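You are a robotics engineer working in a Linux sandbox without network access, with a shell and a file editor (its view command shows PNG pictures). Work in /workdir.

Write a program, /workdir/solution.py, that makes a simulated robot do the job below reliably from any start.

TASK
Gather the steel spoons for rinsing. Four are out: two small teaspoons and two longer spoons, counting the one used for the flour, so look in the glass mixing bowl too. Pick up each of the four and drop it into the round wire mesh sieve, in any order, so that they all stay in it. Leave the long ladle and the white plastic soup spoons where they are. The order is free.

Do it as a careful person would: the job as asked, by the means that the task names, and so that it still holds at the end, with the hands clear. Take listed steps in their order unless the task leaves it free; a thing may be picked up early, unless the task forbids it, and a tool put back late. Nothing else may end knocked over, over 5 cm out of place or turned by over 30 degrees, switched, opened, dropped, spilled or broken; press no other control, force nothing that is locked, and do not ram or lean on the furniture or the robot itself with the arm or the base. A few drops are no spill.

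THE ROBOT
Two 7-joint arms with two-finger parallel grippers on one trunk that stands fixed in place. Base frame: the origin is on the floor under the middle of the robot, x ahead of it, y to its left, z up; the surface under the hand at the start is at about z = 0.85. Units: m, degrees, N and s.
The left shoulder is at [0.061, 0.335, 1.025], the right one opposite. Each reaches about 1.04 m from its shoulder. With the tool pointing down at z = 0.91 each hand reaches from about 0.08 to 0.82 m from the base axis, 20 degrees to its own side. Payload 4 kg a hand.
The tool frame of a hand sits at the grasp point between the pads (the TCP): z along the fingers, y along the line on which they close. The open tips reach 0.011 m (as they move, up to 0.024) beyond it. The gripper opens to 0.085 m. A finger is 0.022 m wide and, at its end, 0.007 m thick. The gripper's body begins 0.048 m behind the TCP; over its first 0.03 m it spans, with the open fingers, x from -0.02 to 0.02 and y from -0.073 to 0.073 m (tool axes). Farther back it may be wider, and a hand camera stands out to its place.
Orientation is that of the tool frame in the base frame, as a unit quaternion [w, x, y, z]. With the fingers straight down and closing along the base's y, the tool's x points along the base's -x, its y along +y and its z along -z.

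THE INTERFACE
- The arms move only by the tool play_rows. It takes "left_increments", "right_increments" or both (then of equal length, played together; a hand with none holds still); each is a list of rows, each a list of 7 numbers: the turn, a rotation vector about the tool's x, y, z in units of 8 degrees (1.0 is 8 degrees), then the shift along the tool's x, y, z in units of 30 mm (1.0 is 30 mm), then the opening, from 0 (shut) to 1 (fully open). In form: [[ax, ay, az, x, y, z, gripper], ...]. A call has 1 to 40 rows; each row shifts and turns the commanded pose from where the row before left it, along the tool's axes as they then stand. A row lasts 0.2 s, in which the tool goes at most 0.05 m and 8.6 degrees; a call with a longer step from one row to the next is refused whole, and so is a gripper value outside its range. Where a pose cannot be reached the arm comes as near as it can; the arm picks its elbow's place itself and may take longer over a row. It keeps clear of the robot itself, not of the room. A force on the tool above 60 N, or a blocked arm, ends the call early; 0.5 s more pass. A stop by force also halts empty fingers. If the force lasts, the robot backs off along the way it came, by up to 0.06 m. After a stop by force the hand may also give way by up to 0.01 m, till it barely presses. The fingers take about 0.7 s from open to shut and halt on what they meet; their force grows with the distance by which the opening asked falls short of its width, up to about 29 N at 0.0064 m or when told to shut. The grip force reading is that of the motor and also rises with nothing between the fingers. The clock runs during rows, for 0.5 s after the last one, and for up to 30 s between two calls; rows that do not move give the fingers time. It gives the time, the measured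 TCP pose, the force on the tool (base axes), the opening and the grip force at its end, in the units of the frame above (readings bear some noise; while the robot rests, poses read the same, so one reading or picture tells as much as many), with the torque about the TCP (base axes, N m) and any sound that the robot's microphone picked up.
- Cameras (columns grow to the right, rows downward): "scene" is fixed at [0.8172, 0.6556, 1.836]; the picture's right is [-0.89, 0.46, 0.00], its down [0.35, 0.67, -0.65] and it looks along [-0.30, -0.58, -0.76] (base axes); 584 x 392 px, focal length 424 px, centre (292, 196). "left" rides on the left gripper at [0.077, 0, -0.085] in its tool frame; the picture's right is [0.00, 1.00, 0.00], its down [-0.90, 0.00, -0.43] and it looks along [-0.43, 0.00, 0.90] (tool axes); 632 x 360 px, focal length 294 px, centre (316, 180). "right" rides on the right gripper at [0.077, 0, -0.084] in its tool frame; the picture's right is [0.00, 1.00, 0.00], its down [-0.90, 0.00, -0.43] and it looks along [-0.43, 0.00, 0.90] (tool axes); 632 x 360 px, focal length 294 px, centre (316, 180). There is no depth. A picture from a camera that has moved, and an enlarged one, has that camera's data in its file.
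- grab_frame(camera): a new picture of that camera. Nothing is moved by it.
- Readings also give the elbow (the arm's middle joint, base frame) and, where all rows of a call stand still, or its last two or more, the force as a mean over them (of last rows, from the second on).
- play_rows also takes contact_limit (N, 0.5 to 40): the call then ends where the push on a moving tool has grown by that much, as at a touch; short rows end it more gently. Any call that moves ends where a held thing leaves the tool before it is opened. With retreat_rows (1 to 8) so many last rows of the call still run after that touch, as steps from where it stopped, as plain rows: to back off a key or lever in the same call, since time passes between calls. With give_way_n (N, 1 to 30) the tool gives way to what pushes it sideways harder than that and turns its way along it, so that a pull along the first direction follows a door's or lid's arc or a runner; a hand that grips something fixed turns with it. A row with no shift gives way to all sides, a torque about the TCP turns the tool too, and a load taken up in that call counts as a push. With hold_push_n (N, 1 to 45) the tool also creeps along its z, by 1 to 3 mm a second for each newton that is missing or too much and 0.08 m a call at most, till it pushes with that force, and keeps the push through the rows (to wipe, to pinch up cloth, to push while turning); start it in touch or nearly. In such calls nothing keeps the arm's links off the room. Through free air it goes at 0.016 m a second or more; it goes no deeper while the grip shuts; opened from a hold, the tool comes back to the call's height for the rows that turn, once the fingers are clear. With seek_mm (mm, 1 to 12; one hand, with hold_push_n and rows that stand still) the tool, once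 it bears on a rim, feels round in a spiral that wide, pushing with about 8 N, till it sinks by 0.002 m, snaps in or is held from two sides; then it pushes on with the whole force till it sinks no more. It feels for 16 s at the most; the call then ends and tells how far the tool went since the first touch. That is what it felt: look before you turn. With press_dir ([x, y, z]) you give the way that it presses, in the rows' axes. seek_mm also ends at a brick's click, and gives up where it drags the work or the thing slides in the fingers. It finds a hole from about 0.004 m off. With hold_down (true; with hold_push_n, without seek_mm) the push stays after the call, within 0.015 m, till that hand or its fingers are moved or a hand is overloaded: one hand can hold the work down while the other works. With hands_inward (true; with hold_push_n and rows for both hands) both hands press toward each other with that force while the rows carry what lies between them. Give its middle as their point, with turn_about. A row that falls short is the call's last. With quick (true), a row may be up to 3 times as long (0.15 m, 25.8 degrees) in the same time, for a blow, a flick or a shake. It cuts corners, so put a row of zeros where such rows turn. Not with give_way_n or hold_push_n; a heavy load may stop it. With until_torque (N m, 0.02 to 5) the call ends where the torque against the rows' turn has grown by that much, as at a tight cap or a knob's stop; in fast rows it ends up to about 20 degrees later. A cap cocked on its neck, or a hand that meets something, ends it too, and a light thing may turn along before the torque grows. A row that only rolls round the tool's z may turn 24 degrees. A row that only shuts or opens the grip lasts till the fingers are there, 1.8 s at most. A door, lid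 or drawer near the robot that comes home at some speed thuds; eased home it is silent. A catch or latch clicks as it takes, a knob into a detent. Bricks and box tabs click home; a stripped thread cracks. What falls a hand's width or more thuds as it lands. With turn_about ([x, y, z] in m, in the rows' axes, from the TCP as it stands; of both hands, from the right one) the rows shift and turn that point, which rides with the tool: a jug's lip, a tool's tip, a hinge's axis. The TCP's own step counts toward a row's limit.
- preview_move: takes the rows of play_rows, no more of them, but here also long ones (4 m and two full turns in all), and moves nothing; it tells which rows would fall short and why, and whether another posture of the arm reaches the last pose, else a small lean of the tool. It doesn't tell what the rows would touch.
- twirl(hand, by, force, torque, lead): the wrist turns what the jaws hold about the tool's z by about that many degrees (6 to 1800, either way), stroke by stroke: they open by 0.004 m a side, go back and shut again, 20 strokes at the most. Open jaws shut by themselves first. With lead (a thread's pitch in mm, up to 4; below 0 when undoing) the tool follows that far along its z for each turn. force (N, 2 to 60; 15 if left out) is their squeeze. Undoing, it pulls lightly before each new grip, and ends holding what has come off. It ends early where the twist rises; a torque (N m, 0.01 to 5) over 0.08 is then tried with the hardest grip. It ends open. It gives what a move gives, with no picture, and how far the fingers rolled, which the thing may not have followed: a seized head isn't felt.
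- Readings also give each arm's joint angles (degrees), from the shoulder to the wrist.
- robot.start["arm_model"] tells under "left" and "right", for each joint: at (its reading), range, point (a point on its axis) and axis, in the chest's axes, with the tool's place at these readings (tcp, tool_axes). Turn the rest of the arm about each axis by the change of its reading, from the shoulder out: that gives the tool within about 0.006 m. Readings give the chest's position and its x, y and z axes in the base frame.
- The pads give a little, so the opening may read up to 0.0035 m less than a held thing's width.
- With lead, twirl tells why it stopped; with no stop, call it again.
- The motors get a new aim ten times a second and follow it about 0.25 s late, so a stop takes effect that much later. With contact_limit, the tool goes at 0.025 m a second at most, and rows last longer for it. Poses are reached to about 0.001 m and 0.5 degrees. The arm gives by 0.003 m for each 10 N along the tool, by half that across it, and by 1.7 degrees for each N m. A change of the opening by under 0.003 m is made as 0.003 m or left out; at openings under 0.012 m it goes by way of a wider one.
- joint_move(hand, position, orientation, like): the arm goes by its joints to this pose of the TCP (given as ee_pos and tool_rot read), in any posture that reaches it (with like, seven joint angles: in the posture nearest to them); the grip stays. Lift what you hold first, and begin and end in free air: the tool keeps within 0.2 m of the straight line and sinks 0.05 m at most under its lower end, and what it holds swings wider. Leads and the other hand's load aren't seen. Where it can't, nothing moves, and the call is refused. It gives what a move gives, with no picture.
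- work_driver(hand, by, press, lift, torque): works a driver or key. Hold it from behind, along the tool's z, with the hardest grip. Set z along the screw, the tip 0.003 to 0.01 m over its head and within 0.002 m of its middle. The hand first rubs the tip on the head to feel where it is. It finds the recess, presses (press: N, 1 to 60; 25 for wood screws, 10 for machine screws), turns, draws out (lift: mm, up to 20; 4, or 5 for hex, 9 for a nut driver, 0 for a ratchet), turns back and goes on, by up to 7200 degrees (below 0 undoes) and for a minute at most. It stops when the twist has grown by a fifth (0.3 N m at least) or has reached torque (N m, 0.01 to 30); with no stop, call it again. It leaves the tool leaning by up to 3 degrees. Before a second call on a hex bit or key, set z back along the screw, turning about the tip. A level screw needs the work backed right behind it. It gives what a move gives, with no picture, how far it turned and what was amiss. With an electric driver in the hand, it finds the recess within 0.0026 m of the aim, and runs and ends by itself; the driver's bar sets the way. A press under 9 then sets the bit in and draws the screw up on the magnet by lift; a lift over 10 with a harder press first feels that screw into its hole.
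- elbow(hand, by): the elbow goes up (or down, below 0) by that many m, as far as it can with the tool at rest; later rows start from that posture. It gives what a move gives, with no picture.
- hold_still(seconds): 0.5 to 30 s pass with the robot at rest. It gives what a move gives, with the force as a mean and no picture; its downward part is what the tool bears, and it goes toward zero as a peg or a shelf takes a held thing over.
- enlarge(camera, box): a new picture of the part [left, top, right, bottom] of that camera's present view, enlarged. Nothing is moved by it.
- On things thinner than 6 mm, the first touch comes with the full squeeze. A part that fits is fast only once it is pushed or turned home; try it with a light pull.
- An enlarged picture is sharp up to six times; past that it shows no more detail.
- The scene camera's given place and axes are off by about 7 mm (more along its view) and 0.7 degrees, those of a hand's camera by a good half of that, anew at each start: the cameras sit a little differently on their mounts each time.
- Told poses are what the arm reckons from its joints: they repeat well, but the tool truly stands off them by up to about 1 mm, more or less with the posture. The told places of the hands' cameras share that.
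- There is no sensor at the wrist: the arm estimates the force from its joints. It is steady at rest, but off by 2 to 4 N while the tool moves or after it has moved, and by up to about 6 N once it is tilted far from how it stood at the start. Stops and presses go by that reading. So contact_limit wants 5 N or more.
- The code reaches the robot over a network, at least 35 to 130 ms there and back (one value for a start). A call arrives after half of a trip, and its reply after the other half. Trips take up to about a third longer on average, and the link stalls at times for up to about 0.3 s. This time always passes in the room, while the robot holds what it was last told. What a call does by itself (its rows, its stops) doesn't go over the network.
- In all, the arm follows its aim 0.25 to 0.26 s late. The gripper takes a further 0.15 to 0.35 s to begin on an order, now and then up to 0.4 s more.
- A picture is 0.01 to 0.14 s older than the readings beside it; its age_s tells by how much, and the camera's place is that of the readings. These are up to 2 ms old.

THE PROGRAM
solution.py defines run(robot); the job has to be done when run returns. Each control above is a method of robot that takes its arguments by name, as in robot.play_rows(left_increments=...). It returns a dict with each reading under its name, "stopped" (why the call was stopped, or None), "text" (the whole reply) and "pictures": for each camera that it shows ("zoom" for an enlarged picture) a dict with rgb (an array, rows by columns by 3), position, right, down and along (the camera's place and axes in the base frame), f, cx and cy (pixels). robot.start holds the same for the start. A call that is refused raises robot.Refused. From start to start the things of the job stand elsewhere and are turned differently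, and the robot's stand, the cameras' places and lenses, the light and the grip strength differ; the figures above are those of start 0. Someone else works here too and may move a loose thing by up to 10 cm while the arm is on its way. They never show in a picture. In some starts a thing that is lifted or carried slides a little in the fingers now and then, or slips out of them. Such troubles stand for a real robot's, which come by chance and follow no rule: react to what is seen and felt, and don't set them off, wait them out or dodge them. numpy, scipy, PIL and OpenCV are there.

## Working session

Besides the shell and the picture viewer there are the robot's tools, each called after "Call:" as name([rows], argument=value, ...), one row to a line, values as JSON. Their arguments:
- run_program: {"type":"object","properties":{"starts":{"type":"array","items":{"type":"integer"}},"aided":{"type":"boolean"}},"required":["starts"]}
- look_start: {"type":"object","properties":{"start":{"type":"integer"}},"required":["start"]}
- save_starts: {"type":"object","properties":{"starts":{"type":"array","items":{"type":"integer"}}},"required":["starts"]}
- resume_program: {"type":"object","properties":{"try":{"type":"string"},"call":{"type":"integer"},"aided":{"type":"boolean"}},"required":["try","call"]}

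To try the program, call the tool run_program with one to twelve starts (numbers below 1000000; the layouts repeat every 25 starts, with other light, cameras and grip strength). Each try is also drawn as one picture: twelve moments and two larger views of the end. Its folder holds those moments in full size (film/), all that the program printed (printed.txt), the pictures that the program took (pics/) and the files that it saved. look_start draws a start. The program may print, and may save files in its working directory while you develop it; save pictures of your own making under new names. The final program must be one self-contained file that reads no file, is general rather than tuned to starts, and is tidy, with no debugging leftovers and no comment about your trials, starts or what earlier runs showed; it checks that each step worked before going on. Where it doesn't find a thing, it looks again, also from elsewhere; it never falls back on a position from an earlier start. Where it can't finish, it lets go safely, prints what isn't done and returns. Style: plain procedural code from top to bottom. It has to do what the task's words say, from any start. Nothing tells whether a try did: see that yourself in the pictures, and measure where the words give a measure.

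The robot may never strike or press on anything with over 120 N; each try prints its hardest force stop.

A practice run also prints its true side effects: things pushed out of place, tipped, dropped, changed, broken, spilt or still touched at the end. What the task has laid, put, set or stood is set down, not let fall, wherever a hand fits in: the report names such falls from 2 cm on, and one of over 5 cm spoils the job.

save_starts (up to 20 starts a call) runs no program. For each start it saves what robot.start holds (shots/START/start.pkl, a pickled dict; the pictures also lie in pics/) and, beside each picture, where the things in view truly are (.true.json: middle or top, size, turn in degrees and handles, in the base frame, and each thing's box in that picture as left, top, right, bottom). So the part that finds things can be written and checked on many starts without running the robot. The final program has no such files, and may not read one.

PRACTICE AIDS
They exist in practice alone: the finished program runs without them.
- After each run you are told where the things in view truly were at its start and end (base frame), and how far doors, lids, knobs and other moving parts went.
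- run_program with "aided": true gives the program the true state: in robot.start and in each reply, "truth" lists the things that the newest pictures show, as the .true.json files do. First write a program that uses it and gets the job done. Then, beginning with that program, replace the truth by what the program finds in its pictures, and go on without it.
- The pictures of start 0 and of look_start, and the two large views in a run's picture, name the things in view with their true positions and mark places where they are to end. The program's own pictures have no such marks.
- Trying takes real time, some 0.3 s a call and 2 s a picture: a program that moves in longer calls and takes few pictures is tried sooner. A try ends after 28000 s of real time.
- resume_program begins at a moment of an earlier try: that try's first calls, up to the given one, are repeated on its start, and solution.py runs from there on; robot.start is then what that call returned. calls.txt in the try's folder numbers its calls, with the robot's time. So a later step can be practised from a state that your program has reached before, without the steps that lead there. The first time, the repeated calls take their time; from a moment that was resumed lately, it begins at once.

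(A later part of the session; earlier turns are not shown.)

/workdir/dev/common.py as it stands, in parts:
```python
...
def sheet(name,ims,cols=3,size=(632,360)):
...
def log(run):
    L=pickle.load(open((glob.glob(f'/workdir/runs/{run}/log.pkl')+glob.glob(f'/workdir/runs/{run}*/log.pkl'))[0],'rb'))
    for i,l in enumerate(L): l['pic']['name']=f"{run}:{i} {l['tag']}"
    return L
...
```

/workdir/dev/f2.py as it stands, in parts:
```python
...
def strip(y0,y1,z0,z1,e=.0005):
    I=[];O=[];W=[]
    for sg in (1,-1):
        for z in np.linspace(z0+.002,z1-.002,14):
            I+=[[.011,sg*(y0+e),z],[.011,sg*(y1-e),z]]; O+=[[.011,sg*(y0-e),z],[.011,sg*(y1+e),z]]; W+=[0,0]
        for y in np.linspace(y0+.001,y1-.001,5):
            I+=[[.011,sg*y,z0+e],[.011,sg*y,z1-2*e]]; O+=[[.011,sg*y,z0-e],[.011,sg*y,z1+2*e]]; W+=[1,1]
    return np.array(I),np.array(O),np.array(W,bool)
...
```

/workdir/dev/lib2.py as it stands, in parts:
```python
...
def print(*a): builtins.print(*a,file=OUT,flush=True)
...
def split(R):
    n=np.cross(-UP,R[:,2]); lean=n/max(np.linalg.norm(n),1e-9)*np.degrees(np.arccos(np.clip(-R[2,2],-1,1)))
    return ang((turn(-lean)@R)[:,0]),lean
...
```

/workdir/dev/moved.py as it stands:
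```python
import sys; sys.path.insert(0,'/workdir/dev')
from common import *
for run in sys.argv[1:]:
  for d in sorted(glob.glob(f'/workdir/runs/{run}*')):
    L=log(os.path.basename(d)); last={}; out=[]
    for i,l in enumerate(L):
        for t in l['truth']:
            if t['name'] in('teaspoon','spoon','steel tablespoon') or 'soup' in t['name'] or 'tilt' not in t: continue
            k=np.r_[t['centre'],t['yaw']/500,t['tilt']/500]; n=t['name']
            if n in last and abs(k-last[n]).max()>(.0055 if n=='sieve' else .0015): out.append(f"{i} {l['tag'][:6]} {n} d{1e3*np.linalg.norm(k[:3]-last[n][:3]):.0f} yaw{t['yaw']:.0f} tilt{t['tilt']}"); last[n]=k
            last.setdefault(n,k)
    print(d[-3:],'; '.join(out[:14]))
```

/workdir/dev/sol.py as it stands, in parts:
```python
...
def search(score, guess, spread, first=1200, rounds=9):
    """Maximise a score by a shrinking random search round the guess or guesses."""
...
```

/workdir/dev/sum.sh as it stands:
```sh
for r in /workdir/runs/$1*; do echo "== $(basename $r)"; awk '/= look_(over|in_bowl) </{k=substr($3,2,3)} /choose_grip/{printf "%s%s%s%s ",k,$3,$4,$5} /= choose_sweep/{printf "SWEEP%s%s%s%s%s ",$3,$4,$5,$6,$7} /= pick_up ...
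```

Call:
run_program(starts=[205,211,214,218,222,226], aided=true)

```text
start 205: the program ran to its end; ended at 506 s after 292 calls; force stops 0; side effects: none; picture: runs/041_start205/film.png
truly, at the start (base frame, m): teaspoon middle [0.306, 0.204, 0.857], turned 84.0 degrees; sieve middle [0.267, -0.21, 0.896], turned 98.0 degrees; teaspoon middle [0.358, 0.201, 0.857], turned 91.0 degrees; spoon middle [0.243, 0.405, 0.859], turned -42.0 degrees; steel tablespoon middle [0.768, -0.217, 0.905], turned -152.0 degrees; chopped green chilli bowl middle [0.595, -0.045, 0.868], turned -90.0 degrees; ladle middle [0.5, -0.15, 0.894], turned -86.0 degrees; spice box lid middle [0.545, 0.26, 0.857], turned -90.0 degrees; chopped coriander bowl middle [0.605, -0.14, 0.868], turned -90.0 degrees; chopped onion bowl middle [0.6, 0.05, 0.868], turned -90.0 degrees; kitchen scale tare button middle [0.482, 0.45, 0.869], slid to -0.0 (shut 0.0, open 0.002); measuring jug middle [0.615, -0.365, 0.922], turned -125.0 degrees; cumin seed cup middle [0.703, 0.274, 0.868], turned -90.0 degrees; coriander powder cup middle [0.722, 0.213, 0.868], turned -90.0 degrees; top brown cabinet drawer middle [0.472, 0.35, 0.728], slid to 0.0 (shut 0.0, open 0.575); kitchen scale middle [0.565, 0.51, 0.859], turned -87.0 degrees
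truly, at the end (base frame, m): teaspoon middle [0.285, -0.291, 0.892], turned 109.0 degrees; sieve middle [0.267, -0.21, 0.896], turned 98.0 degrees; teaspoon middle [0.277, -0.274, 0.891], turned 157.0 degrees; spoon middle [0.316, -0.256, 0.923], turned -161.0 degrees; steel tablespoon middle [0.24, -0.304, 0.911], turned -102.0 degrees; measuring jug middle [0.615, -0.365, 0.922], turned -125.0 degrees; ladle middle [0.5, -0.15, 0.894], turned -86.0 degrees; glass mixing bowl middle [0.802, -0.181, 0.89], turned -90.0 degrees; chopped coriander bowl middle [0.605, -0.14, 0.868], turned -90.0 degrees; skimmer middle [0.831, -0.57, 1.237], turned -175.0 degrees; chopped green chilli bowl middle [0.595, -0.045, 0.868], turned -90.0 degrees; used soup spoon middle [0.829, -0.017, 0.869], turned 24.0 degrees; steel kadai pan middle [0.645, -0.69, 1.036], turned -65.0 degrees; chopped onion bowl middle [0.6, 0.05, 0.868], turned -90.0 degrees; small steel plate middle [0.802, 0.024, 0.86], turned -90.0 degrees; soup spoon middle [0.785, 0.05, 0.869], turned 104.0 degrees
truly, parts that move: kitchen scale tare button slides from 0 (shut) to 2 (open) mm: -0 at the start, -0 to -0 on the way, -0 at the end; top brown cabinet drawer slides from 0 (shut) to 575 (open) mm: 0 at the start, 0 to 0 on the way, 0 at the end; big burner knob turns from 0 (shut) to 170 (open) degrees: 0 at the start, 0 to 0 on the way, 0 at the end; pot cupboard drawer slides from 0 (shut) to 575 (open) mm: 0 at the start, 0 to 0 on the way, 0 at the end; second brown cabinet drawer slides from 0 (shut) to 575 (open) mm: 0 at the start, 0 to 0 on the way, 0 at the end
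All four spoons were dropped into the sieve, and none is left outside it.

start 211: the program ran to its end; ended at 551 s after 352 calls; force stops 0; side effects: none; picture: runs/041_start211/film.png
truly, at the start (base frame, m): teaspoon middle [0.366, 0.193, 0.857], turned 107.0 degrees; sieve middle [0.344, -0.265, 0.896], turned 95.0 degrees; teaspoon middle [0.45, 0.007, 0.857], turned -8.0 degrees; spoon middle [0.366, 0.455, 0.859], turned 147.0 degrees; steel tablespoon middle [0.818, -0.267, 0.905], turned -152.0 degrees; ladle middle [0.55, -0.2, 0.894], turned -86.0 degrees; spice box lid middle [0.595, 0.21, 0.857], turned -90.0 degrees; kitchen scale tare button middle [0.532, 0.4, 0.869], slid to -0.0 (shut 0.0, open 0.002); chopped green chilli bowl middle [0.645, -0.095, 0.868], turned -90.0 degrees; chopped coriander bowl middle [0.655, -0.19, 0.868], turned -90.0 degrees; chopped onion bowl middle [0.65, 0.0, 0.868], turned -90.0 degrees; kitchen scale middle [0.615, 0.46, 0.859], turned -87.0 degrees
truly, at the end (base frame, m): teaspoon middle [0.369, -0.321, 0.894], turned 127.0 degrees; sieve middle [0.344, -0.263, 0.896], turned 94.0 degrees; teaspoon middle [0.364, -0.344, 0.889], turned 116.0 degrees; spoon middle [0.332, -0.355, 0.918], turned 98.0 degrees; steel tablespoon middle [0.296, -0.333, 0.911], turned -131.0 degrees; measuring jug middle [0.665, -0.415, 0.922], turned -125.0 degrees; glass mixing bowl middle [0.852, -0.231, 0.89], turned -90.0 degrees; ladle middle [0.55, -0.2, 0.894], turned -86.0 degrees; chopped coriander bowl middle [0.655, -0.19, 0.868], turned -90.0 degrees; skimmer middle [0.881, -0.62, 1.237], turned -175.0 degrees; chopped green chilli bowl middle [0.645, -0.095, 0.868], turned -90.0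 degrees; used soup spoon middle [0.879, -0.067, 0.869], turned 24.0 degrees; steel kadai pan middle [0.695, -0.74, 1.036], turned -65.0 degrees; turner middle [0.88, -0.72, 1.246], turned 180.0 degrees; chopped onion bowl middle [0.65, 0.0, 0.868], turned -90.0 degrees; small steel plate middle [0.852, -0.026, 0.86], turned -90.0 degrees
truly, parts that move: kitchen scale tare button slides from 0 (shut) to 2 (open) mm: -0 at the start, -0 to -0 on the way, -0 at the end; big burner knob turns from 0 (shut) to 170 (open) degrees: 0 at the start, 0 to 0 on the way, 0 at the end; pot cupboard drawer slides from 0 (shut) to 575 (open) mm: 0 at the start, 0 to 0 on the way, 0 at the end; third brown cabinet drawer slides from 0 (shut) to 575 (open) mm: 0 at the start, 0 to 0 on the way, 0 at the end
All four spoons were dropped into the sieve, and none is left outside it.

start 214: the program ran to its end; ended at 520 s after 320 calls; force stops 0; side effects: none; picture: runs/041_start214/film.png
truly, at the start (base frame, m): teaspoon middle [0.283, 0.159, 0.857], turned -77.0 degrees; sieve middle [0.316, -0.107, 0.896], turned -84.0 degrees; teaspoon middle [0.58, 0.06, 0.857], turned 0.0 degrees; spoon middle [0.372, 0.319, 0.859], turned 154.0 degrees; steel tablespoon middle [0.818, -0.267, 0.905], turned -152.0 degrees; ladle middle [0.55, -0.2, 0.894], turned -86.0 degrees; chopped green chilli bowl middle [0.645, -0.095, 0.868], turned -90.0 degrees; chopped coriander bowl middle [0.655, -0.19, 0.868], turned -90.0 degrees; chopped onion bowl middle [0.65, 0.0, 0.868], turned -90.0 degrees; measuring jug middle [0.665, -0.415, 0.922], turned -125.0 degrees; spice box lid middle [0.595, 0.21, 0.857], turned -90.0 degrees
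truly, at the end (base frame, m): teaspoon middle [0.344, -0.049, 0.897], turned 174.0 degrees; sieve middle [0.314, -0.107, 0.896], turned -83.0 degrees; teaspoon middle [0.334, -0.068, 0.897], turned -178.0 degrees; spoon middle [0.325, -0.074, 0.906], turned 139.0 degrees; steel tablespoon middle [0.267, -0.04, 0.909], turned -147.0 degrees; measuring jug middle [0.665, -0.415, 0.922], turned -125.0 degrees; ladle middle [0.55, -0.2, 0.894], turned -86.0 degrees; glass mixing bowl middle [0.852, -0.231, 0.89], turned -90.0 degrees; chopped coriander bowl middle [0.655, -0.19, 0.868], turned -90.0 degrees; skimmer middle [0.881, -0.62, 1.237], turned -175.0 degrees; chopped green chilli bowl middle [0.645, -0.095, 0.868], turned -90.0 degrees; used soup spoon middle [0.879, -0.067, 0.869], turned 24.0 degrees; steel kadai pan middle [0.695, -0.74, 1.036], turned -65.0 degrees; chopped onion bowl middle [0.65, 0.0, 0.868], turned -90.0 degrees; small steel plate middle [0.852, -0.026, 0.86], turned -90.0 degrees; soup spoon middle [0.835, 0.0, 0.869], turned 104.0 degrees
truly, parts that move: big burner knob turns from 0 (shut) to 170 (open) degrees: 0 at the start, 0 to 0 on the way, 0 at the end; kitchen scale tare button slides from 0 (shut) to 2 (open) mm: -0 at the start, -0 to -0 on the way, -0 at the end; top brown cabinet drawer slides from 0 (shut) to 575 (open) mm: 0 at the start, 0 to 0 on the way, 0 at the end; second brown cabinet drawer slides from 0 (shut) to 575 (open) mm: 0 at the start, 0 to 0 on the way, 0 at the end
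Perhaps not done: 3 of the 4 spoons were put in, and no other was found.

start 218: the program ran to its end; ended at 622 s after 310 calls; force stops 0; side effects: none; picture: runs/041_start218/film.png
truly, at the start (base frame, m): teaspoon middle [0.402, 0.266, 0.857], turned 21.0 degrees; sieve middle [0.353, -0.106, 0.896], turned 106.0 degrees; teaspoon middle [0.58, 0.11, 0.857], turned 0.0 degrees; spoon middle [0.438, 0.5, 0.859], turned -109.0 degrees; steel tablespoon middle [0.818, -0.217, 0.905], turned -152.0 degrees; ladle middle [0.55, -0.15, 0.894], turned -86.0 degrees; chopped green chilli bowl middle [0.645, -0.045, 0.868], turned -90.0 degrees; chopped coriander bowl middle [0.655, -0.14, 0.868], turned -90.0 degrees; chopped onion bowl middle [0.65, 0.05, 0.868], turned -90.0 degrees; measuring jug middle [0.665, -0.365, 0.922], turned -125.0 degrees; spice box lid middle [0.595, 0.26, 0.857], turned -90.0 degrees
truly, at the end (base frame, m): teaspoon middle [0.373, -0.157, 0.887], turned 148.0 degrees; sieve middle [0.352, -0.106, 0.896], turned 107.0 degrees; teaspoon middle [0.385, -0.183, 0.892], turned 124.0 degrees; spoon middle [0.352, -0.207, 0.913], turned 95.0 degrees; steel tablespoon middle [0.328, -0.171, 0.908], turned -137.0 degrees; measuring jug middle [0.665, -0.365, 0.922], turned -125.0 degrees; glass mixing bowl middle [0.852, -0.181, 0.89], turned -90.0 degrees; ladle middle [0.55, -0.15, 0.894], turned -86.0 degrees; chopped coriander bowl middle [0.655, -0.14, 0.868], turned -90.0 degrees; skimmer middle [0.881, -0.57, 1.237], turned -175.0 degrees; chopped green chilli bowl middle [0.645, -0.045, 0.868], turned -90.0 degrees; used soup spoon middle [0.879, -0.017, 0.869], turned 24.0 degrees; chopped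 onion bowl middle [0.65, 0.05, 0.868], turned -90.0 degrees; steel kadai pan middle [0.695, -0.69, 1.036], turned -65.0 degrees; small steel plate middle [0.852, 0.024, 0.86], turned -90.0 degrees; soup spoon middle [0.835, 0.05, 0.869], turned 104.0 degrees
truly, parts that move: big burner knob turns from 0 (shut) to 170 (open) degrees: 0 at the start, 0 to 0 on the way, 0 at the end; kitchen scale tare button slides from 0 (shut) to 2 (open) mm: -0 at the start, -0 to -0 on the way, -0 at the end
Perhaps not done: 3 of the 4 spoons were put in, and no other was found.

start 222: the program ran to its end; ended at 580 s after 315 calls; force stops 0; side effects: ladle was pushed out of place; picture: runs/041_start222/film.png
truly, at the start (base frame, m): teaspoon middle [0.44, 0.17, 0.857], turned 0.0 degrees; sieve middle [0.429, -0.22, 0.896], turned 97.0 degrees; teaspoon middle [0.63, 0.11, 0.857], turned 0.0 degrees; spoon middle [0.372, 0.301, 0.859], turned 68.0 degrees; steel tablespoon middle [0.868, -0.217, 0.905], turned -152.0 degrees; spice box lid middle [0.645, 0.26, 0.857], turned -90.0 degrees; kitchen scale tare button middle [0.582, 0.45, 0.869], slid to -0.0 (shut 0.0, open 0.002); ladle middle [0.6, -0.15, 0.894], turned -86.0 degrees
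truly, at the end (base frame, m): teaspoon middle [0.448, -0.301, 0.891], turned 118.0 degrees; sieve middle [0.43, -0.221, 0.896], turned 95.0 degrees; teaspoon middle [0.437, -0.275, 0.891], turned -173.0 degrees; spoon middle [0.416, -0.321, 0.914], turned 87.0 degrees; steel tablespoon middle [0.586, -0.257, 0.894], turned -155.0 degrees; measuring jug middle [0.715, -0.365, 0.922], turned -125.0 degrees; glass mixing bowl middle [0.902, -0.181, 0.89], turned -90.0 degrees; ladle middle [0.624, -0.149, 0.89], turned -86.0 degrees; chopped coriander bowl middle [0.705, -0.14, 0.868], turned -90.0 degrees; chopped green chilli bowl middle [0.695, -0.045, 0.868], turned -90.0 degrees; used soup spoon middle [0.929, -0.017, 0.869], turned 24.0 degrees; steel kadai pan middle [0.745, -0.69, 1.036], turned -65.0 degrees; small steel plate middle [0.902, 0.024, 0.86], turned -90.0 degrees; chopped onion bowl middle [0.7, 0.05, 0.868], turned -90.0 degrees; soup spoon middle [0.885, 0.05, 0.869], turned 104.0 degrees; big burner pan support middle [0.745, -0.69, 0.964], turned -90.0 degrees
truly, parts that move: kitchen scale tare button slides from 0 (shut) to 2 (open) mm: -0 at the start, -0 to -0 on the way, -0 at the end; big burner knob turns from 0 (shut) to 170 (open) degrees: 0 at the start, 0 to 0 on the way, 0 at the end
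Perhaps not done: 3 of the 4 spoons were put in, and no other was found.

start 226: the program ran to its end; ended at 520 s after 267 calls; force stops 0; side effects: none; picture: runs/041_start226/film.png
truly, at the start (base frame, m): teaspoon middle [0.393, 0.181, 0.857], turned 53.0 degrees; sieve middle [0.368, -0.089, 0.896], turned 95.0 degrees; teaspoon middle [0.63, 0.11, 0.857], turned 0.0 degrees; spoon middle [0.363, 0.383, 0.859], turned -158.0 degrees; steel tablespoon middle [0.868, -0.217, 0.905], turned -152.0 degrees; ladle middle [0.6, -0.15, 0.894], turned -86.0 degrees; chopped coriander bowl middle [0.705, -0.14, 0.868], turned -90.0 degrees; chopped green chilli bowl middle [0.695, -0.045, 0.868], turned -90.0 degrees; measuring jug middle [0.715, -0.365, 0.922], turned -125.0 degrees; kitchen scale tare button middle [0.582, 0.45, 0.869], slid to -0.0 (shut 0.0, open 0.002); spice box lid middle [0.645, 0.26, 0.857], turned -90.0 degrees; chopped onion bowl middle [0.7, 0.05, 0.868], turned -90.0 degrees
truly, at the end (base frame, m): teaspoon middle [0.373, -0.164, 0.889], turned 60.0 degrees; sieve middle [0.37, -0.088, 0.896], turned 93.0 degrees; teaspoon middle [0.385, -0.17, 0.891], turned 119.0 degrees; spoon middle [0.412, -0.151, 0.91], turned 150.0 degrees; steel tablespoon middle [0.51, -0.158, 0.898], turned -175.0 degrees; measuring jug middle [0.715, -0.365, 0.922], turned -125.0 degrees; glass mixing bowl middle [0.902, -0.181, 0.89], turned -90.0 degrees; ladle middle [0.604, -0.15, 0.894], turned -87.0 degrees; chopped coriander bowl middle [0.705, -0.14, 0.868], turned -90.0 degrees; skimmer middle [0.931, -0.57, 1.237], turned -175.0 degrees; chopped green chilli bowl middle [0.695, -0.045, 0.868], turned -90.0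 degrees; used soup spoon middle [0.929, -0.017, 0.869], turned 24.0 degrees; steel kadai pan middle [0.745, -0.69, 1.036], turned -65.0 degrees; chopped onion bowl middle [0.7, 0.05, 0.868], turned -90.0 degrees; small steel plate middle [0.902, 0.024, 0.86], turned -90.0 degrees; soup spoon middle [0.885, 0.05, 0.869], turned 104.0 degrees
truly, parts that move: kitchen scale tare button slides from 0 (shut) to 2 (open) mm: -0 at the start, -0 to -0 on the way, -0 at the end; big burner knob turns from 0 (shut) to 170 (open) degrees: 0 at the start, 0 to 0 on the way, 0 at the end; pot cupboard drawer slides from 0 (shut) to 575 (open) mm: 0 at the start, 0 to 0 on the way, 0 at the end; second brown cabinet drawer slides from 0 (shut) to 575 (open) mm: 0 at the start, 0 to 0 on the way, 0 at the end
Perhaps not done: 3 of the 4 spoons were put in, and no other was found.
```

```bash
cd /workdir; sh dev/sum.sh 041 | grep -v "as much as was asked" | cut -c1-600; python3 dev/moved.py 041 | grep -v tumbler
```

```text
== 041_start205
| survey tea(0.000,0,0) d8 FORCED no; tea(-0.010,0,0) d8 ok; lon(0.000,-10,0) d8 FORCED no; lon(-0.010,5,0) d7 SLIDE FORCED no; flo(0.000,17,0) d10 ok; | survey tea(0.000,0,0) d8 refind ok; lon(0.000,0,0) d10 SLIDE ok; | survey 
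== 041_start211
| survey tea(0.000,0,0) d8 FORCED no; tea(-0.010,0,0) d8 SLIDE no; tea(0.010,0,0) d7 ok; tea(0.000,-5,0) d7 SLIP no; tea(-0.010,0,0) d8 FORCED no; lon(0.000,0,0) d10 FORCED no; flo(0.000,17,0) d10 refind ok; | survey tea(0.000,-10,0) d6 SLIDE ok; lon(0.000,-5,0) d10 SLIDE SLIP no; lon(-0.010,5,0) d7 SLIDE ok; | survey 
== 041_start214
| survey tea(0.000,0,0) d8 SLIP no; tea(-0.010,-20,0) d8 ok; tea(0.000,0,5) d6 SLIP no; tea(-0.010,0,0) d8 FORCED no; lon(0.000,-10,0) d10 ok; flo(0.000,17,0) d10 FORCED no; flo(0.000,17,0) d10 FORCED no; flo(0.000,17,0) d10 refind ok; | survey | survey | survey 
== 041_start218
| survey tea(0.000,0,0) d8 FORCED no; tea(0.000,-10,-5) d4 ok; lon(0.000,10,0) d10 ok; flo(0.000,17,0) d10 ok; | survey tea(0.000,25,-20) nopick no; tea(0.000,25,-20) SWEEP(-0.017,384.538,45,False,0.070) no; tea(0.010,0,0) d7 FORCED no; | survey | survey | survey 
== 041_start222
| survey tea(0.000,0,0) d8 FORCED no; tea(0.000,0,0) d8 ok; lon(0.000,5,-5) d9 FORCED no; lon(-0.010,0,0) d8 ok; flo(0.000,17,0) d10 FORCED no; | survey tea(-0.020,25,-5) d-6 SLIDE ok; | survey | survey refind | survey refind 
== 041_start226
| survey tea(0.000,-10,-5) d4 ok; tea(0.000,5,0) nopick no; tea(-0.010,0,0) d8 FORCED no; tea(0.010,10,0) d8 ok; lon(0.000,0,0) d10 ok; flo(0.000,17,0) d10 FORCED no; | survey | survey | survey 
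205 
222 24 look_o sieve d3 yaw95 tilt3; 37 look_i sieve d2 yaw95 tilt0; 43 look_i ladle d24 yaw-86 tilt32
```

```bash
cd /workdir/dev; cat > t71.py <<'EOF'
from data import *
L=log('041_start226'); I=[i for i,l in enumerate(L) if l['tag']=='survey'][10:20]
L2=log('041_start222'); J=[i for i,l in enumerate(L2) if l['tag']=='survey'][10:20]
sheet('a',[L[I[k]]['pic'] for k in (0,1,7,8)]+[L2[J[k]]['pic'] for k in (0,1)],cols=2)
EOF
python3 t71.py; cd ..; python3 - <<'EOF'
import glob,re,collections,os
C=collections.Counter(); picks=collections.Counter(); n=0
for d in sorted(glob.glob('runs/*/trace.txt')):
    r=d.split('/')[1]
    if int(r[:3])<12: continue
    n+=1; kind=None; ph=None; k=0
    for l in open(d):
        m=re.search(r'= look_(over|in_bowl) <(\w+ ?\w*) ',l)
        if m: kind=m.group(2).strip()
        if l.startswith('> '): ph=l[2:].strip(); k=0
        if '= pick_up [' in l: picks[kind]+=1
        if re.match(r'\s+[lr] (move|travel)',l):
            if 'held thing left' in l: C[kind,ph,k]+=1
            k+=1
print(n,picks)
for k,v in sorted(C.items(),key=str): print(k,v)
EOF
```

```text
72 Counter({'teaspoon': 158, 'long spoon': 80, 'flour spoonS': 61, 'flour spoon': 12})
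('flour spoon', 'lower_into_sieve', 0) 1
('flour spoonS', 'lift', 0) 3
('flour spoonS', 'lift', 1) 2
('flour spoonS', 'refind_sieve', 0) 1
('long spoon', 'lift', 0) 3
('long spoon', 'lift', 1) 3
('long spoon', 'lower_into_sieve', 0) 4
('teaspoon', 'lift', 0) 10
('teaspoon', 'lift', 1) 6
('teaspoon', 'lower_into_sieve', 0) 5
```

View /workdir/out/a.png

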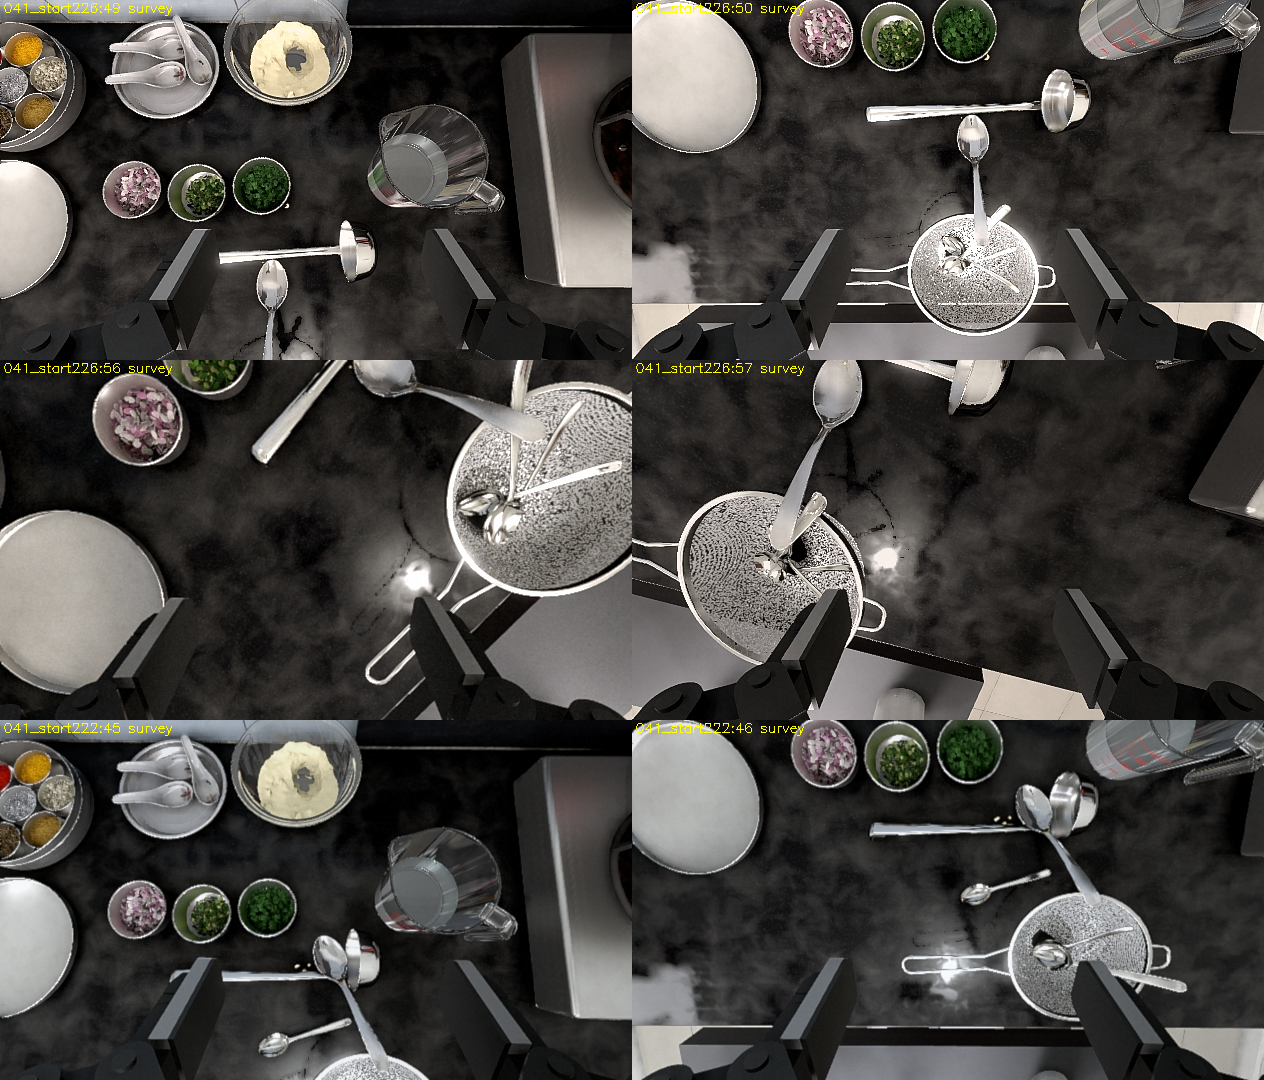

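```bash
cd /workdir; sed -n 775,800p dev/sol.py; wc -l dev/sol.py; ls runs | tail -5
```

```text
    tip, end = spoon["model"]["spine"][[0, -1], 0]
    across, along = (spoon["pose"][3] + np.array(ways) for ways in ([65, 90, 115, -65, -90, -115], [0, 30, -30]))
    paths = {(way, length): spoon_crowding(job, spoon, length * heading(way))
             for way in [*across, *along] for length in SLIDE_LENGTHS}

    def cost(sweep):
        shift, way, tilt, on_top, length = sweep
        position, rot = sweep_pose(hand, spoon, shift, way, tilt, on_top)
        twisted = abs(posture(hand, position, rot)[6]) > 160
        return (paths[way, length] + hand_crowding(job, spoon, position, rot, length * heading(way)) + tilt / 30
                + 5 * twisted + 6 * on_top + abs(shift - (0.35, 0.0, 0.7)[attempt] * tip) / 0.03)

    shifts = np.linspace(tip + 0.02, end - 0.02, 9)
    return min(itertools.chain(itertools.product(shifts, across, (0, 15, 30, 45, 55), [False], SLIDE_LENGTHS),
                               itertools.product([*shifts, end - 0.005], [*across, *along], [0], [True], SLIDE_LENGTHS)),
               key=cost)


def sweep_out(job, hand, spoon, attempt):
    """Sweep a spoon that lies too near the sieve for a grip away from it, with the finger tips."""
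    shift, way, tilt, on_top, length = choose_sweep(job, hand, spoon, attempt)
    position, rot = sweep_pose(hand, spoon, shift, way, tilt, on_top)
    if not travel(job, hand, np.array([*(position - 0.12 * rot[:, 2])[:2], TRAVEL_HEIGHT]), rot):
        return
    set_fingers(job, hand, 0.0 if on_top else 0.27)
    if not all(move(job, hand, position - distance * rot[:, 2], rot) for distance in (0.12, 0.06)):
1076 dev/sol.py
041_start211
041_start214
041_start218
041_start222
041_start226
```

```bash
cd /workdir; sed -n 1,380p dev/sol.py
```

```text
"""Gather the four steel spoons into the wire sieve.

The spoons and the sieve are found by fitting their outlines to the pictures of the hand
cameras. A pose is [x, y, z, yaw, pitch] (m, degrees); the x axis of a thing runs along its
handle and rises by the pitch.
"""
import itertools

import cv2
import numpy as np
from scipy.spatial.transform import Rotation

UP = np.array([0.0, 0.0, 1.0])
FLIP = np.diag([1.0, -1.0, -1.0])
COUNTER = 0.85
SPOON_COUNT = 4

SIDE = {"left": 1, "right": -1}
SHOULDER = {hand: np.array([0.061, 0.335 * side, 1.025]) for hand, side in SIDE.items()}
UPPER_ARM, FOREARM, HAND_LENGTH = 0.4208, 0.3143, 0.31
CAMERA_MOUNT = np.array([0.0767, 0.0, -0.0845])
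FINGER_TIP = 0.024
TRAVEL_HEIGHT = COUNTER + 0.23
CARRY_HEIGHT = COUNTER + 0.155
WELL_INSIDE = 0.42
SLIDE_LENGTHS = (0.03, 0.05, 0.07)

# The nearly shut gripper in tool axes: (z, half x, half y), and two boxes on it as (middle, half size).
HULL = np.array([(-0.13, 0.045, 0.045), (-0.09, 0.035, 0.066), (-0.069, 0.02, 0.068), (-0.05, 0.02, 0.06),
                 (-0.024, 0.02, 0.04), (-0.012, 0.012, 0.029), (FINGER_TIP, 0.011, 0.022)])
FITTINGS = [((0.08, 0, -0.1), (0.025, 0.022, 0.027)), ((-0.05, 0, -0.103), (0.017, 0.035, 0.025))]

# Half outlines in mm, as (length from the bowl's tip, half width, height when lying).
PLAIN_SPOON = np.array([
    (0, 0, 9), (1.2, 4.5, 9), (4, 8, 9), (10, 11.8, 9.5), (17, 14.2, 9), (25, 14.5, 9), (34, 13.3, 9),
    (39, 10.5, 10), (45, 3.4, 11), (50, 2.8, 12.5), (59, 2.7, 13), (70, 3.4, 11), (84, 4, 8),
    (98, 4.5, 5), (112, 4.8, 2.5), (126, 5, 1.5), (134, 5, 2), (138.5, 3.3, 2), (140, 0, 2)])
FLOUR_SPOON = np.array([
    (0, 0, 25), (1.7, 5.7, 24.4), (7, 12.4, 22.4), (15, 18.3, 19.3), (25, 22.4, 15.6), (35.5, 23.4, 12),
    (46, 21.6, 8.2), (55.5, 16.5, 5), (63, 9.8, 3.2), (69.5, 5, 2.7), (76, 3.5, 2.8), (90, 3.4, 4.8), (107, 4.3, 7),
    (131, 6.5, 8.5), (161, 8.6, 6.7), (181, 9, 4.2), (188, 8, 2.8), (193, 4.3, 1.7), (195, 0, 1.5)])
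# The same when they lie upside down, where only the middle of the bowl's back shines.
PLAIN_OVER = np.array([
    (3, 0, 4), (4, 3.6, 4), (6.7, 6.4, 4), (12, 9.4, 4), (19, 11.4, 4), (26, 11.6, 4), (34.4, 10.6, 4),
    (39, 8.4, 4), (45, 3.4, 3), (50, 2.8, 2), (59, 2.7, 2), (70, 3.4, 4), (84, 4, 8),
    (98, 4.5, 12), (112, 4.8, 15), (126, 5, 17), (134, 5, 17), (138.5, 3.3, 17), (140, 0, 17)])
FLOUR_OVER = np.array([
    (3, 0, 4), (4.5, 4.8, 4), (9.5, 10.5, 5), (17, 15.5, 7), (27, 19, 9), (37, 20, 11),
    (47, 18.4, 13), (56, 14, 15), (63, 8.3, 16), (69.5, 5, 16), (76, 3.5, 15), (90, 3.4, 11), (107, 4.3, 7),
    (131, 6.5, 3), (161, 8.6, 2), (181, 9, 2), (188, 8, 2), (193, 4.3, 3), (195, 0, 3)])

# The sieve, from the middle of its rim: wires in mm, the rest in m and degrees.
SIEVE_HANDLE = np.array([(92, 18, 0), (120, 9.5, 0), (226, 12, 0), (233, 9, 0), (237, 0, 0)])
SIEVE_HOOK = np.array([(-109, 0, 0), (-109, 8, 0), (-104, 13.5, 0), (-92, 15, 0)])
RIM_RADIUS, RIM_HEIGHT = 0.0905, COUNTER + 0.08
RIM_PITCHES = (-6.5, -20.0)  # standing on its bottom, or tipped onto its handle
STANDING_HEIGHT, STANDING_PITCH = COUNTER + 0.1, 39.0

# Places from which the counter is surveyed, as (hand, x, y, tilt).
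SURVEY = [("right", 0.60, -0.15, 35), ("right", 0.50, -0.05, 15), ("right", 0.40, -0.28, 20),
          ("left", 0.42, 0.45, 20), ("left", 0.55, 0.25, 25), ("left", 0.38, 0.15, 15)]
ROUND_SIEVE = [("left", 125), ("left", 45), ("right", -35), ("right", -125)]
SURVEY_SHIFTS = [(0, 0), (0.03, -0.07), (-0.04, 0.07), (0.06, 0.04), (-0.02, -0.12), (0.02, 0.12)]


# ---------------------------------------------------------------- geometry

def wrap(degrees):
    return (degrees + 180) % 360 - 180


def heading(degrees):
    a = np.radians(degrees)
    return np.stack([np.cos(a), np.sin(a), 0 * a], -1)


def azimuth(vector):
    return np.degrees(np.arctan2(vector[1], vector[0]))


def turn(vector):
    return Rotation.from_rotvec(vector, degrees=True).as_matrix()


def apart(a, b):
    """Distance over the counter."""
    return np.linalg.norm(np.asarray(a)[..., :2] - np.asarray(b)[..., :2], axis=-1)


def placed(points, poses):
    """Points of a thing at one pose or at many."""
    poses = np.asarray(poses, float)
    ahead, pitch = heading(poses[..., 3]), np.radians(poses[..., 4:5])
    axes = np.stack([ahead * np.cos(pitch) + UP * np.sin(pitch), heading(poses[..., 3] + 90),
                     UP * np.cos(pitch) - ahead * np.sin(pitch)], -2)
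    return points @ axes + poses[..., None, :3]


def counter_grid(step, height):
    x, y = np.meshgrid(np.arange(0.1, 1.0, step), np.arange(-0.65, 0.75, step), indexing="ij")
    return np.stack([x, y, np.full_like(x, height)], -1)


def traced(half, count):
    """Evenly spaced points (m) on both sides of a half outline, and their outward normals."""
    run = np.r_[0, np.cumsum(np.linalg.norm(np.diff(half, axis=0), axis=1))]
    line = np.stack([np.interp(np.linspace(0, run[-1], count + 1), run, c) for c in half.T], 1) / 1000
    points, normals = (line[1:] + line[:-1]) / 2, np.cross(UP, np.diff(line, axis=0))
    normals /= np.linalg.norm(normals, axis=1, keepdims=True)
    return np.r_[points, points * [1, -1, 1]], np.r_[normals, normals * [1, -1, 1]]


def spoon_model(name, half, grip, standing=False):
    """A spoon's outline about the place where it is gripped.

    Its parts are the bowl, the shaft and the end of the handle. Of a spoon that stands in the
    mixing bowl only the piece beyond the rim shows clearly: its two sides and its end.
    """
    height = np.interp(grip, half[:, 0], half[:, 2])
    half = half - [grip, 0, height]
    edge, out = whole = traced(half, 90 if standing else 40)
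    along = (edge[:, 0] * 1000 + grip) / np.ptp(half[:, 0])
    if standing:
        edge, out, along = (values[along > 0.74] for values in (edge, out, along))
    parts = [edge[:, 1] > 0, edge[:, 1] < 0] if standing else [along < 0.32, along > 0.36]
    return dict(name=name, standing=standing, height=height / 1000, spine=half * [1, 0, 1] / 1000,
                whole=whole, edge=edge, out=out, parts=parts + [along > 0.975])


LYING = [spoon_model("teaspoon", PLAIN_SPOON, 78), spoon_model("long spoon", PLAIN_SPOON * 1.35, 104),
         spoon_model("flour spoon", FLOUR_SPOON, 115)]
OVERTURNED = [spoon_model("teaspoon", PLAIN_OVER, 88), spoon_model("long spoon", PLAIN_OVER * 1.35, 115),
              spoon_model("flour spoon", FLOUR_OVER, 98)]
STANDING = spoon_model("flour spoon", FLOUR_SPOON, 172, standing=True)
RING = heading(np.arange(0, 360, 6.0))
WIRES, WIRE_SIDES = (np.concatenate(pair) for pair in zip(traced(SIEVE_HANDLE, 16), traced(SIEVE_HOOK, 4)))
SIEVE_BODY = np.concatenate([WIRES] + [RING * RIM_RADIUS * np.sqrt(1 - (depth / 0.082) ** 2) - depth * UP
                                       for depth in (0, 0.015, 0.03, 0.045, 0.06)])


# ---------------------------------------------------------------- pictures

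def project(view, points):
    seen = (points - view["position"]) @ view["axes"]
    return seen[..., :2] / np.maximum(seen[..., 2:], 0.01) * view["f"] + view["centre"]


def sample(view, layer, points):
    """The layer's values where the points appear; NaN where they are out of sight."""
    pixels = project(view, points).astype(np.float32).reshape(-1, 2)
    padded = np.concatenate([pixels, np.zeros((-len(pixels) % 1024, 2), np.float32)])
    values = cv2.remap(view[layer], padded.reshape(-1, 1024, 2), None, cv2.INTER_LINEAR, borderValue=np.nan)
    return values.ravel()[:len(pixels)].reshape(points.shape[:-1])


def contrast(view, bright, dark, layer="light"):
    return np.tanh((sample(view, layer, bright) - sample(view, "light", dark)) / 0.5)


def pixel_size(view, pose):
    return np.linalg.norm(pose[:3] - view["position"]) / view["f"]


def search(score, guess, spread, first=1200, rounds=9):
    """Maximise a score by a shrinking random search round the guess or guesses."""
    rng = np.random.default_rng(0)
    pool = np.atleast_2d(np.array(guess, float))
    for i in range(rounds):
        count, reach = (first, 1.0) if i == 0 else (250, 0.4 * 0.62 ** (i - 1))
        steps = rng.uniform(-1, 1, (count, len(spread))) * spread * reach
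        trial = np.concatenate([pool, pool[rng.integers(len(pool), size=count)] + steps])
        pool = trial[np.argsort(-score(trial))[:max(4, 24 - 3 * i)]]
    return pool[0]


def plain_view(picture, position):
    return dict(position=position, f=picture["f"], centre=np.array([picture["cx"], picture["cy"]]) - 0.5,
                axes=np.stack([picture["right"], picture["down"], picture["along"]], 1),
                light=np.log(np.asarray(picture["rgb"], np.float32).mean(2) + 20))


def camera_mount(picture, tcp, rot):
    """Where the camera truly sits on the hand, from the bright edges of the open finger pads."""
    view = plain_view(picture, tcp + rot @ CAMERA_MOUNT)
    (y0, y1), (z0, z1), e = (0.0442, 0.0495), (-0.0264, 0.0083), 0.0005
    long_edges = [((y + d, z), (y - d, z)) for z in np.linspace(z0 + 0.002, z1 - 0.002, 14)
                  for y, d in ((y0, e), (y1, -e))]
    short_edges = [((y, z + d), (y, z - d)) for y in np.linspace(y0 + 0.001, y1 - 0.001, 5)
                   for z, d in ((z0, e), (z1, -2 * e))]
    pairs = np.array([[(0.011, side * y, z) for y, z in pair] for pair in long_edges + short_edges
                      for side in (1, -1)])
    signed = np.arange(len(pairs)) < 2 * len(long_edges)

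    def score(shifts):
        points = (pairs - shifts[:, None, None]) @ rot.T + tcp
        marks = np.nan_to_num(contrast(view, points[:, :, 0], points[:, :, 1]))
        return np.where(signed, marks, abs(marks)).mean(1)

    return CAMERA_MOUNT + search(score, np.zeros(3), [0.009, 0.009, 0.015], first=4000)


def make_view(picture, tcp, rot, mount, width):
    """A picture as layers of brightness, grain and tints, with the gripper blanked out."""
    view = plain_view(picture, tcp + rot @ mount)
    rgb, light = np.asarray(picture["rgb"], np.float32), view["light"]
    gripper = np.zeros(light.shape, np.uint8)
    w, tip = width / 2, FINGER_TIP - 0.012 * (width / 0.085) ** 2.5
    finger = [(w, tip), (w + 0.009, tip), (w + 0.014, tip - 0.04), (w, tip - 0.04)]
    links = [(w + 0.002, tip - 0.04), (w + 0.02, tip - 0.037), (0.072, -0.04), (0.072, -0.06), (0.6 * w, -0.06)]
    for side, (depth, part) in itertools.product((1, -1), ((0.012, finger), (0.017, links))):
        corners = np.array([(x, side * y, z) for x in (-depth, depth) for y, z in part]) @ rot.T + tcp
        cv2.fillConvexPoly(gripper, cv2.convexHull(project(view, corners).round().astype(np.int32)), 1)
    layers = dict(light=light, peak=cv2.dilate(light, np.ones((3, 3))),
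                  grain=cv2.medianBlur(cv2.blur(abs(light - cv2.GaussianBlur(light, (0, 0), 1.5)), (3, 3)), 5))
    red, green, blue = np.log(rgb + 20).transpose(2, 0, 1)
    for name, tint in (("yellow", np.minimum(red, green) - blue), ("green", green - red)):
        layers[name] = tint - np.median(tint[light > np.median(light)])
    for name, layer in layers.items():
        view[name] = np.where(gripper, np.nan, layer).astype(np.float32)
    return view


# ---------------------------------------------------------------- finding spoons

def spoon_edges(view, model, poses, near):
    """For each outline point, how much brighter it is inside than outside."""
    pixel, edge, out = pixel_size(view, near), model["edge"], model["out"]
    inside = np.fmax(*[sample(view, "light", placed(edge - out * depth, poses))
                       for depth in (0.5 * pixel, 0.5 * pixel + 0.0009)])
    outside = sample(view, "light", placed(edge + out * (0.0006 + 1.2 * pixel), poses))
    return np.nan_to_num(np.tanh((inside - outside) / 0.5))


def loose_edges(view, model, poses):
    """The same with some millimetres of slack, on every third point."""
    edge, out = model["edge"], model["out"]
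    kept = (np.arange(len(edge)) % 3 == 0) | model["parts"][-1]
    inside = edge - out * np.clip(abs(edge[:, 1:2]), 0.003, 0.004)
    marks = np.nan_to_num(contrast(view, placed(inside[kept], poses), placed((edge + 0.006 * out)[kept], poses),
                                   "peak"))
    return likeness(marks, [part[kept] for part in model["parts"]])


def likeness(marks, parts):
    """High only where all parts of the outline match."""
    first, second, end = (marks[..., part].mean(-1) for part in parts)
    return 0.45 * marks.mean(-1) + 0.4 * np.minimum(first, second) + 0.15 * end


def fit_spoon(views, model, guess, spread, **effort):
    """The spoon near the guess that fits the views best, with a mark of up to 1."""
    near = np.atleast_2d(guess)[0]

    def score(poses):
        return np.mean([likeness(spoon_edges(view, model, poses, near), model["parts"]) for view in views], 0)

    pose = search(score, guess, spread, **effort)
    return dict(model=model, pose=pose, mark=score(pose), views=views)


def runs_on(view, spoon, unseen=0.0):
    """How clearly the bright streak goes on past an end of the spoon, as the ladle's handle would.

    Where the stretch past the handle is out of sight, the value of unseen counts.
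    """
    model, pose = spoon["model"], spoon["pose"]
    past = np.outer(np.linspace(0.008, 0.035, 8), [1, 0, 0])
    line = np.array([model["spine"][0] - past, model["spine"][-1] + past])
    middle, sides = (np.fmax.reduce([sample(view, layer, placed(line + [0, y, 0], pose)) for y in offsets])
                     for layer, offsets in (("peak", (-0.003, 0, 0.003)), ("light", (-0.016, 0.016))))
    marks = np.tanh((middle - sides) / 0.5)
    return np.where(np.isnan(marks), [[0.0], [unseen]], marks).mean(1).max()


def solidity(view, spoon):
    """How bright the inside of the spoon's bowl is. Between the wires of the sieve's handle it would be dark."""
    model, pose = spoon["model"], spoon["pose"]
    rim, out = (model[key][model["parts"][0]] for key in ("edge", "out"))
    inside = np.array([rim.mean(0) + share * (rim - rim.mean(0)) for share in (0.15, 0.35, 0.55)])
    return np.nan_to_num(contrast(view, placed(inside, pose), placed(rim + 0.004 * out, pose)), nan=0.5).mean()


def distinct(spoons):
    """Keep the best of all the sightings that lie on the same streak."""
    kept = []
    for spoon in sorted(spoons, key=lambda s: -s["mark"]):
        if all(apart(spoon["pose"], placed(other["model"]["whole"][0], other["pose"])).min() > 0.012 for other in kept):
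            kept.append(spoon)
    return kept


def either_way_up(view, spoon, overturned):
    """Refine a sighting. It is taken to lie upside down only if that fits clearly better."""
    model, pose, spread = spoon["model"], spoon["pose"], [0.01, 0.01, 0, 5, 0]
    origin = pose[:3] + (model["spine"][0, 0] - overturned["spine"][0, 0]) * heading(pose[3])
    upright = fit_spoon([view], model, pose, spread)
    over = fit_spoon([view], overturned, [*origin[:2], COUNTER + overturned["height"], pose[3], 0], spread)
    return max(upright, dict(over, mark=over["mark"] - 0.1), key=lambda fit: fit["mark"])


def spot_lying(view):
    """Try every kind of spoon, in every direction, on each thin bright streak of the counter."""
    cells = counter_grid(0.002, COUNTER + 0.011)
    light = sample(view, "peak", cells)
    thin = cv2.morphologyEx(np.nan_to_num(light, nan=9), cv2.MORPH_TOPHAT,
                            cv2.getStructuringElement(cv2.MORPH_ELLIPSE, (13, 13)))
    thin = cv2.GaussianBlur(thin * np.isfinite(light), (0, 0), 1.2)
    crest = (thin > 0.3) & (thin > cv2.dilate(thin, np.ones((3, 3))) - 0.06)
    seeds = cells[crest & (np.indices(thin.shape).sum(0) % 2 == 0)]
    if not len(seeds):
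        return []
    found = []
    for model, overturned in zip(LYING, OVERTURNED):
        poses = np.array([[x, y, COUNTER + model["height"], yaw, 0] for x, y, _ in seeds for yaw in range(0, 360, 6)])
        marks = np.concatenate([loose_edges(view, model, poses[i:i + 5000]) for i in range(0, len(poses), 5000)])
        for _ in range(8):
            if marks.max() < 0.35:
                break
            guess = poses[marks.argmax()]
            marks[apart(poses, guess) < 0.025] = 0
            spoon = fit_spoon([view], model, guess, [0.006, 0.006, 0, 5, 0], first=400, rounds=5)
            if spoon["mark"] > 0.42:
                spoon = either_way_up(view, spoon, overturned)
                spoon["mark"] -= 0.5 * max(0.0, runs_on(view, spoon, unseen=0.85) - 0.5)
                spoon["mark"] -= 0.6 * max(0.0, 0.5 - solidity(view, spoon))
                found.append(spoon)
    return found


def find_mixing_bowl(views):
    """The middle of the pale yellow batter, well in from the counter's front edge; None if there is none."""
    cells, covers = counter_grid(0.004, COUNTER + 0.02), []
    for view in views:
        yellow, green, light = (sample(view, layer, cells) for layer in ("yellow", "green", "light"))
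        batter = (yellow > 0.1) & (yellow < 0.6) & (green < 0.1) & (light > 4.5) & (cells[..., 0] > WELL_INSIDE)
        covers.append(cv2.GaussianBlur(batter.astype(np.float32), (0, 0), 7))
    cover = np.max(covers, 0)
    return cells.reshape(-1, 3)[cover.argmax()] if cover.max() > 0.55 else None


def spot_standing(views, bowl):
    """The best match for a handle that rises out of the mixing bowl in any direction."""
    poses = np.array([[*(bowl + reach * heading(way))[:2], STANDING_HEIGHT, way + skew, STANDING_PITCH]
                      for way in np.arange(0, 360, 1.5) for reach in np.arange(0.085, 0.135, 0.004)
                      for skew in range(-30, 31, 10)])
    marks, found = sum(loose_edges(view, STANDING, poses) for view in views), []
    for _ in range(3):
        guess = poses[marks.argmax()]
        marks[apart(poses, guess) < 0.02] = -np.inf
        found.append(fit_spoon(views, STANDING, guess, [0.008, 0.008, 0.01, 8, 4]))
    return max(found, key=lambda spoon: spoon["mark"])


def things_near(views, spoon, sieve):
    """Points above the counter round a spoon that look bright from every side, but for the spoon and the sieve.

    Gives the low ones and the high ones, which are less sure: flat things, too, seem tall this way.
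    """
    model, pose, span = spoon["model"], spoon["pose"], np.arange(-0.2, 0.201, 0.005)
    points = np.stack(np.meshgrid(span, span, np.arange(0.009, 0.1, 0.007)), -1).reshape(-1, 3) + [*pose[:2], COUNTER]
    light = np.array([sample(view, "peak", points) - np.nanpercentile(view["light"], 35) for view in views])
    points = points[~(light < 0.5).any(0) & (np.isfinite(light).sum(0) >= 3) & (apart(points, sieve) > 0.11)]
    known = np.concatenate([placed(model["whole"][0], pose), placed(model["spine"], pose), placed(WIRES, sieve)])
    points = points[apart(points[:, None], known).min(1) > 0.013]
    return points[points[:, 2] < COUNTER + 0.04], points[points[:, 2] >= COUNTER + 0.04]


def from_hand(job, hand, view):
    """The view in the tool's upright axes."""
    return dict(view, position=FLIP @ job["mount"][hand], axes=FLIP @ measured(job, hand)[1].T @ view["axes"])


def flour_load(view, model, held):
    """The share of the held spoon's bowl that is covered with flour."""
    rim = model["whole"][0][model["whole"][0][:, 0] < model["spine"][0, 0] + 0.045]
    yellow = sample(view, "yellow", placed(np.concatenate([rim * [1, k, 1] for k in (0.15, 0.45, 0.75)]), held))
    return (yellow > 0.08).sum() / max(1, np.isfinite(yellow).sum())


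def fit_in_hand(view, model, held, gap):
```

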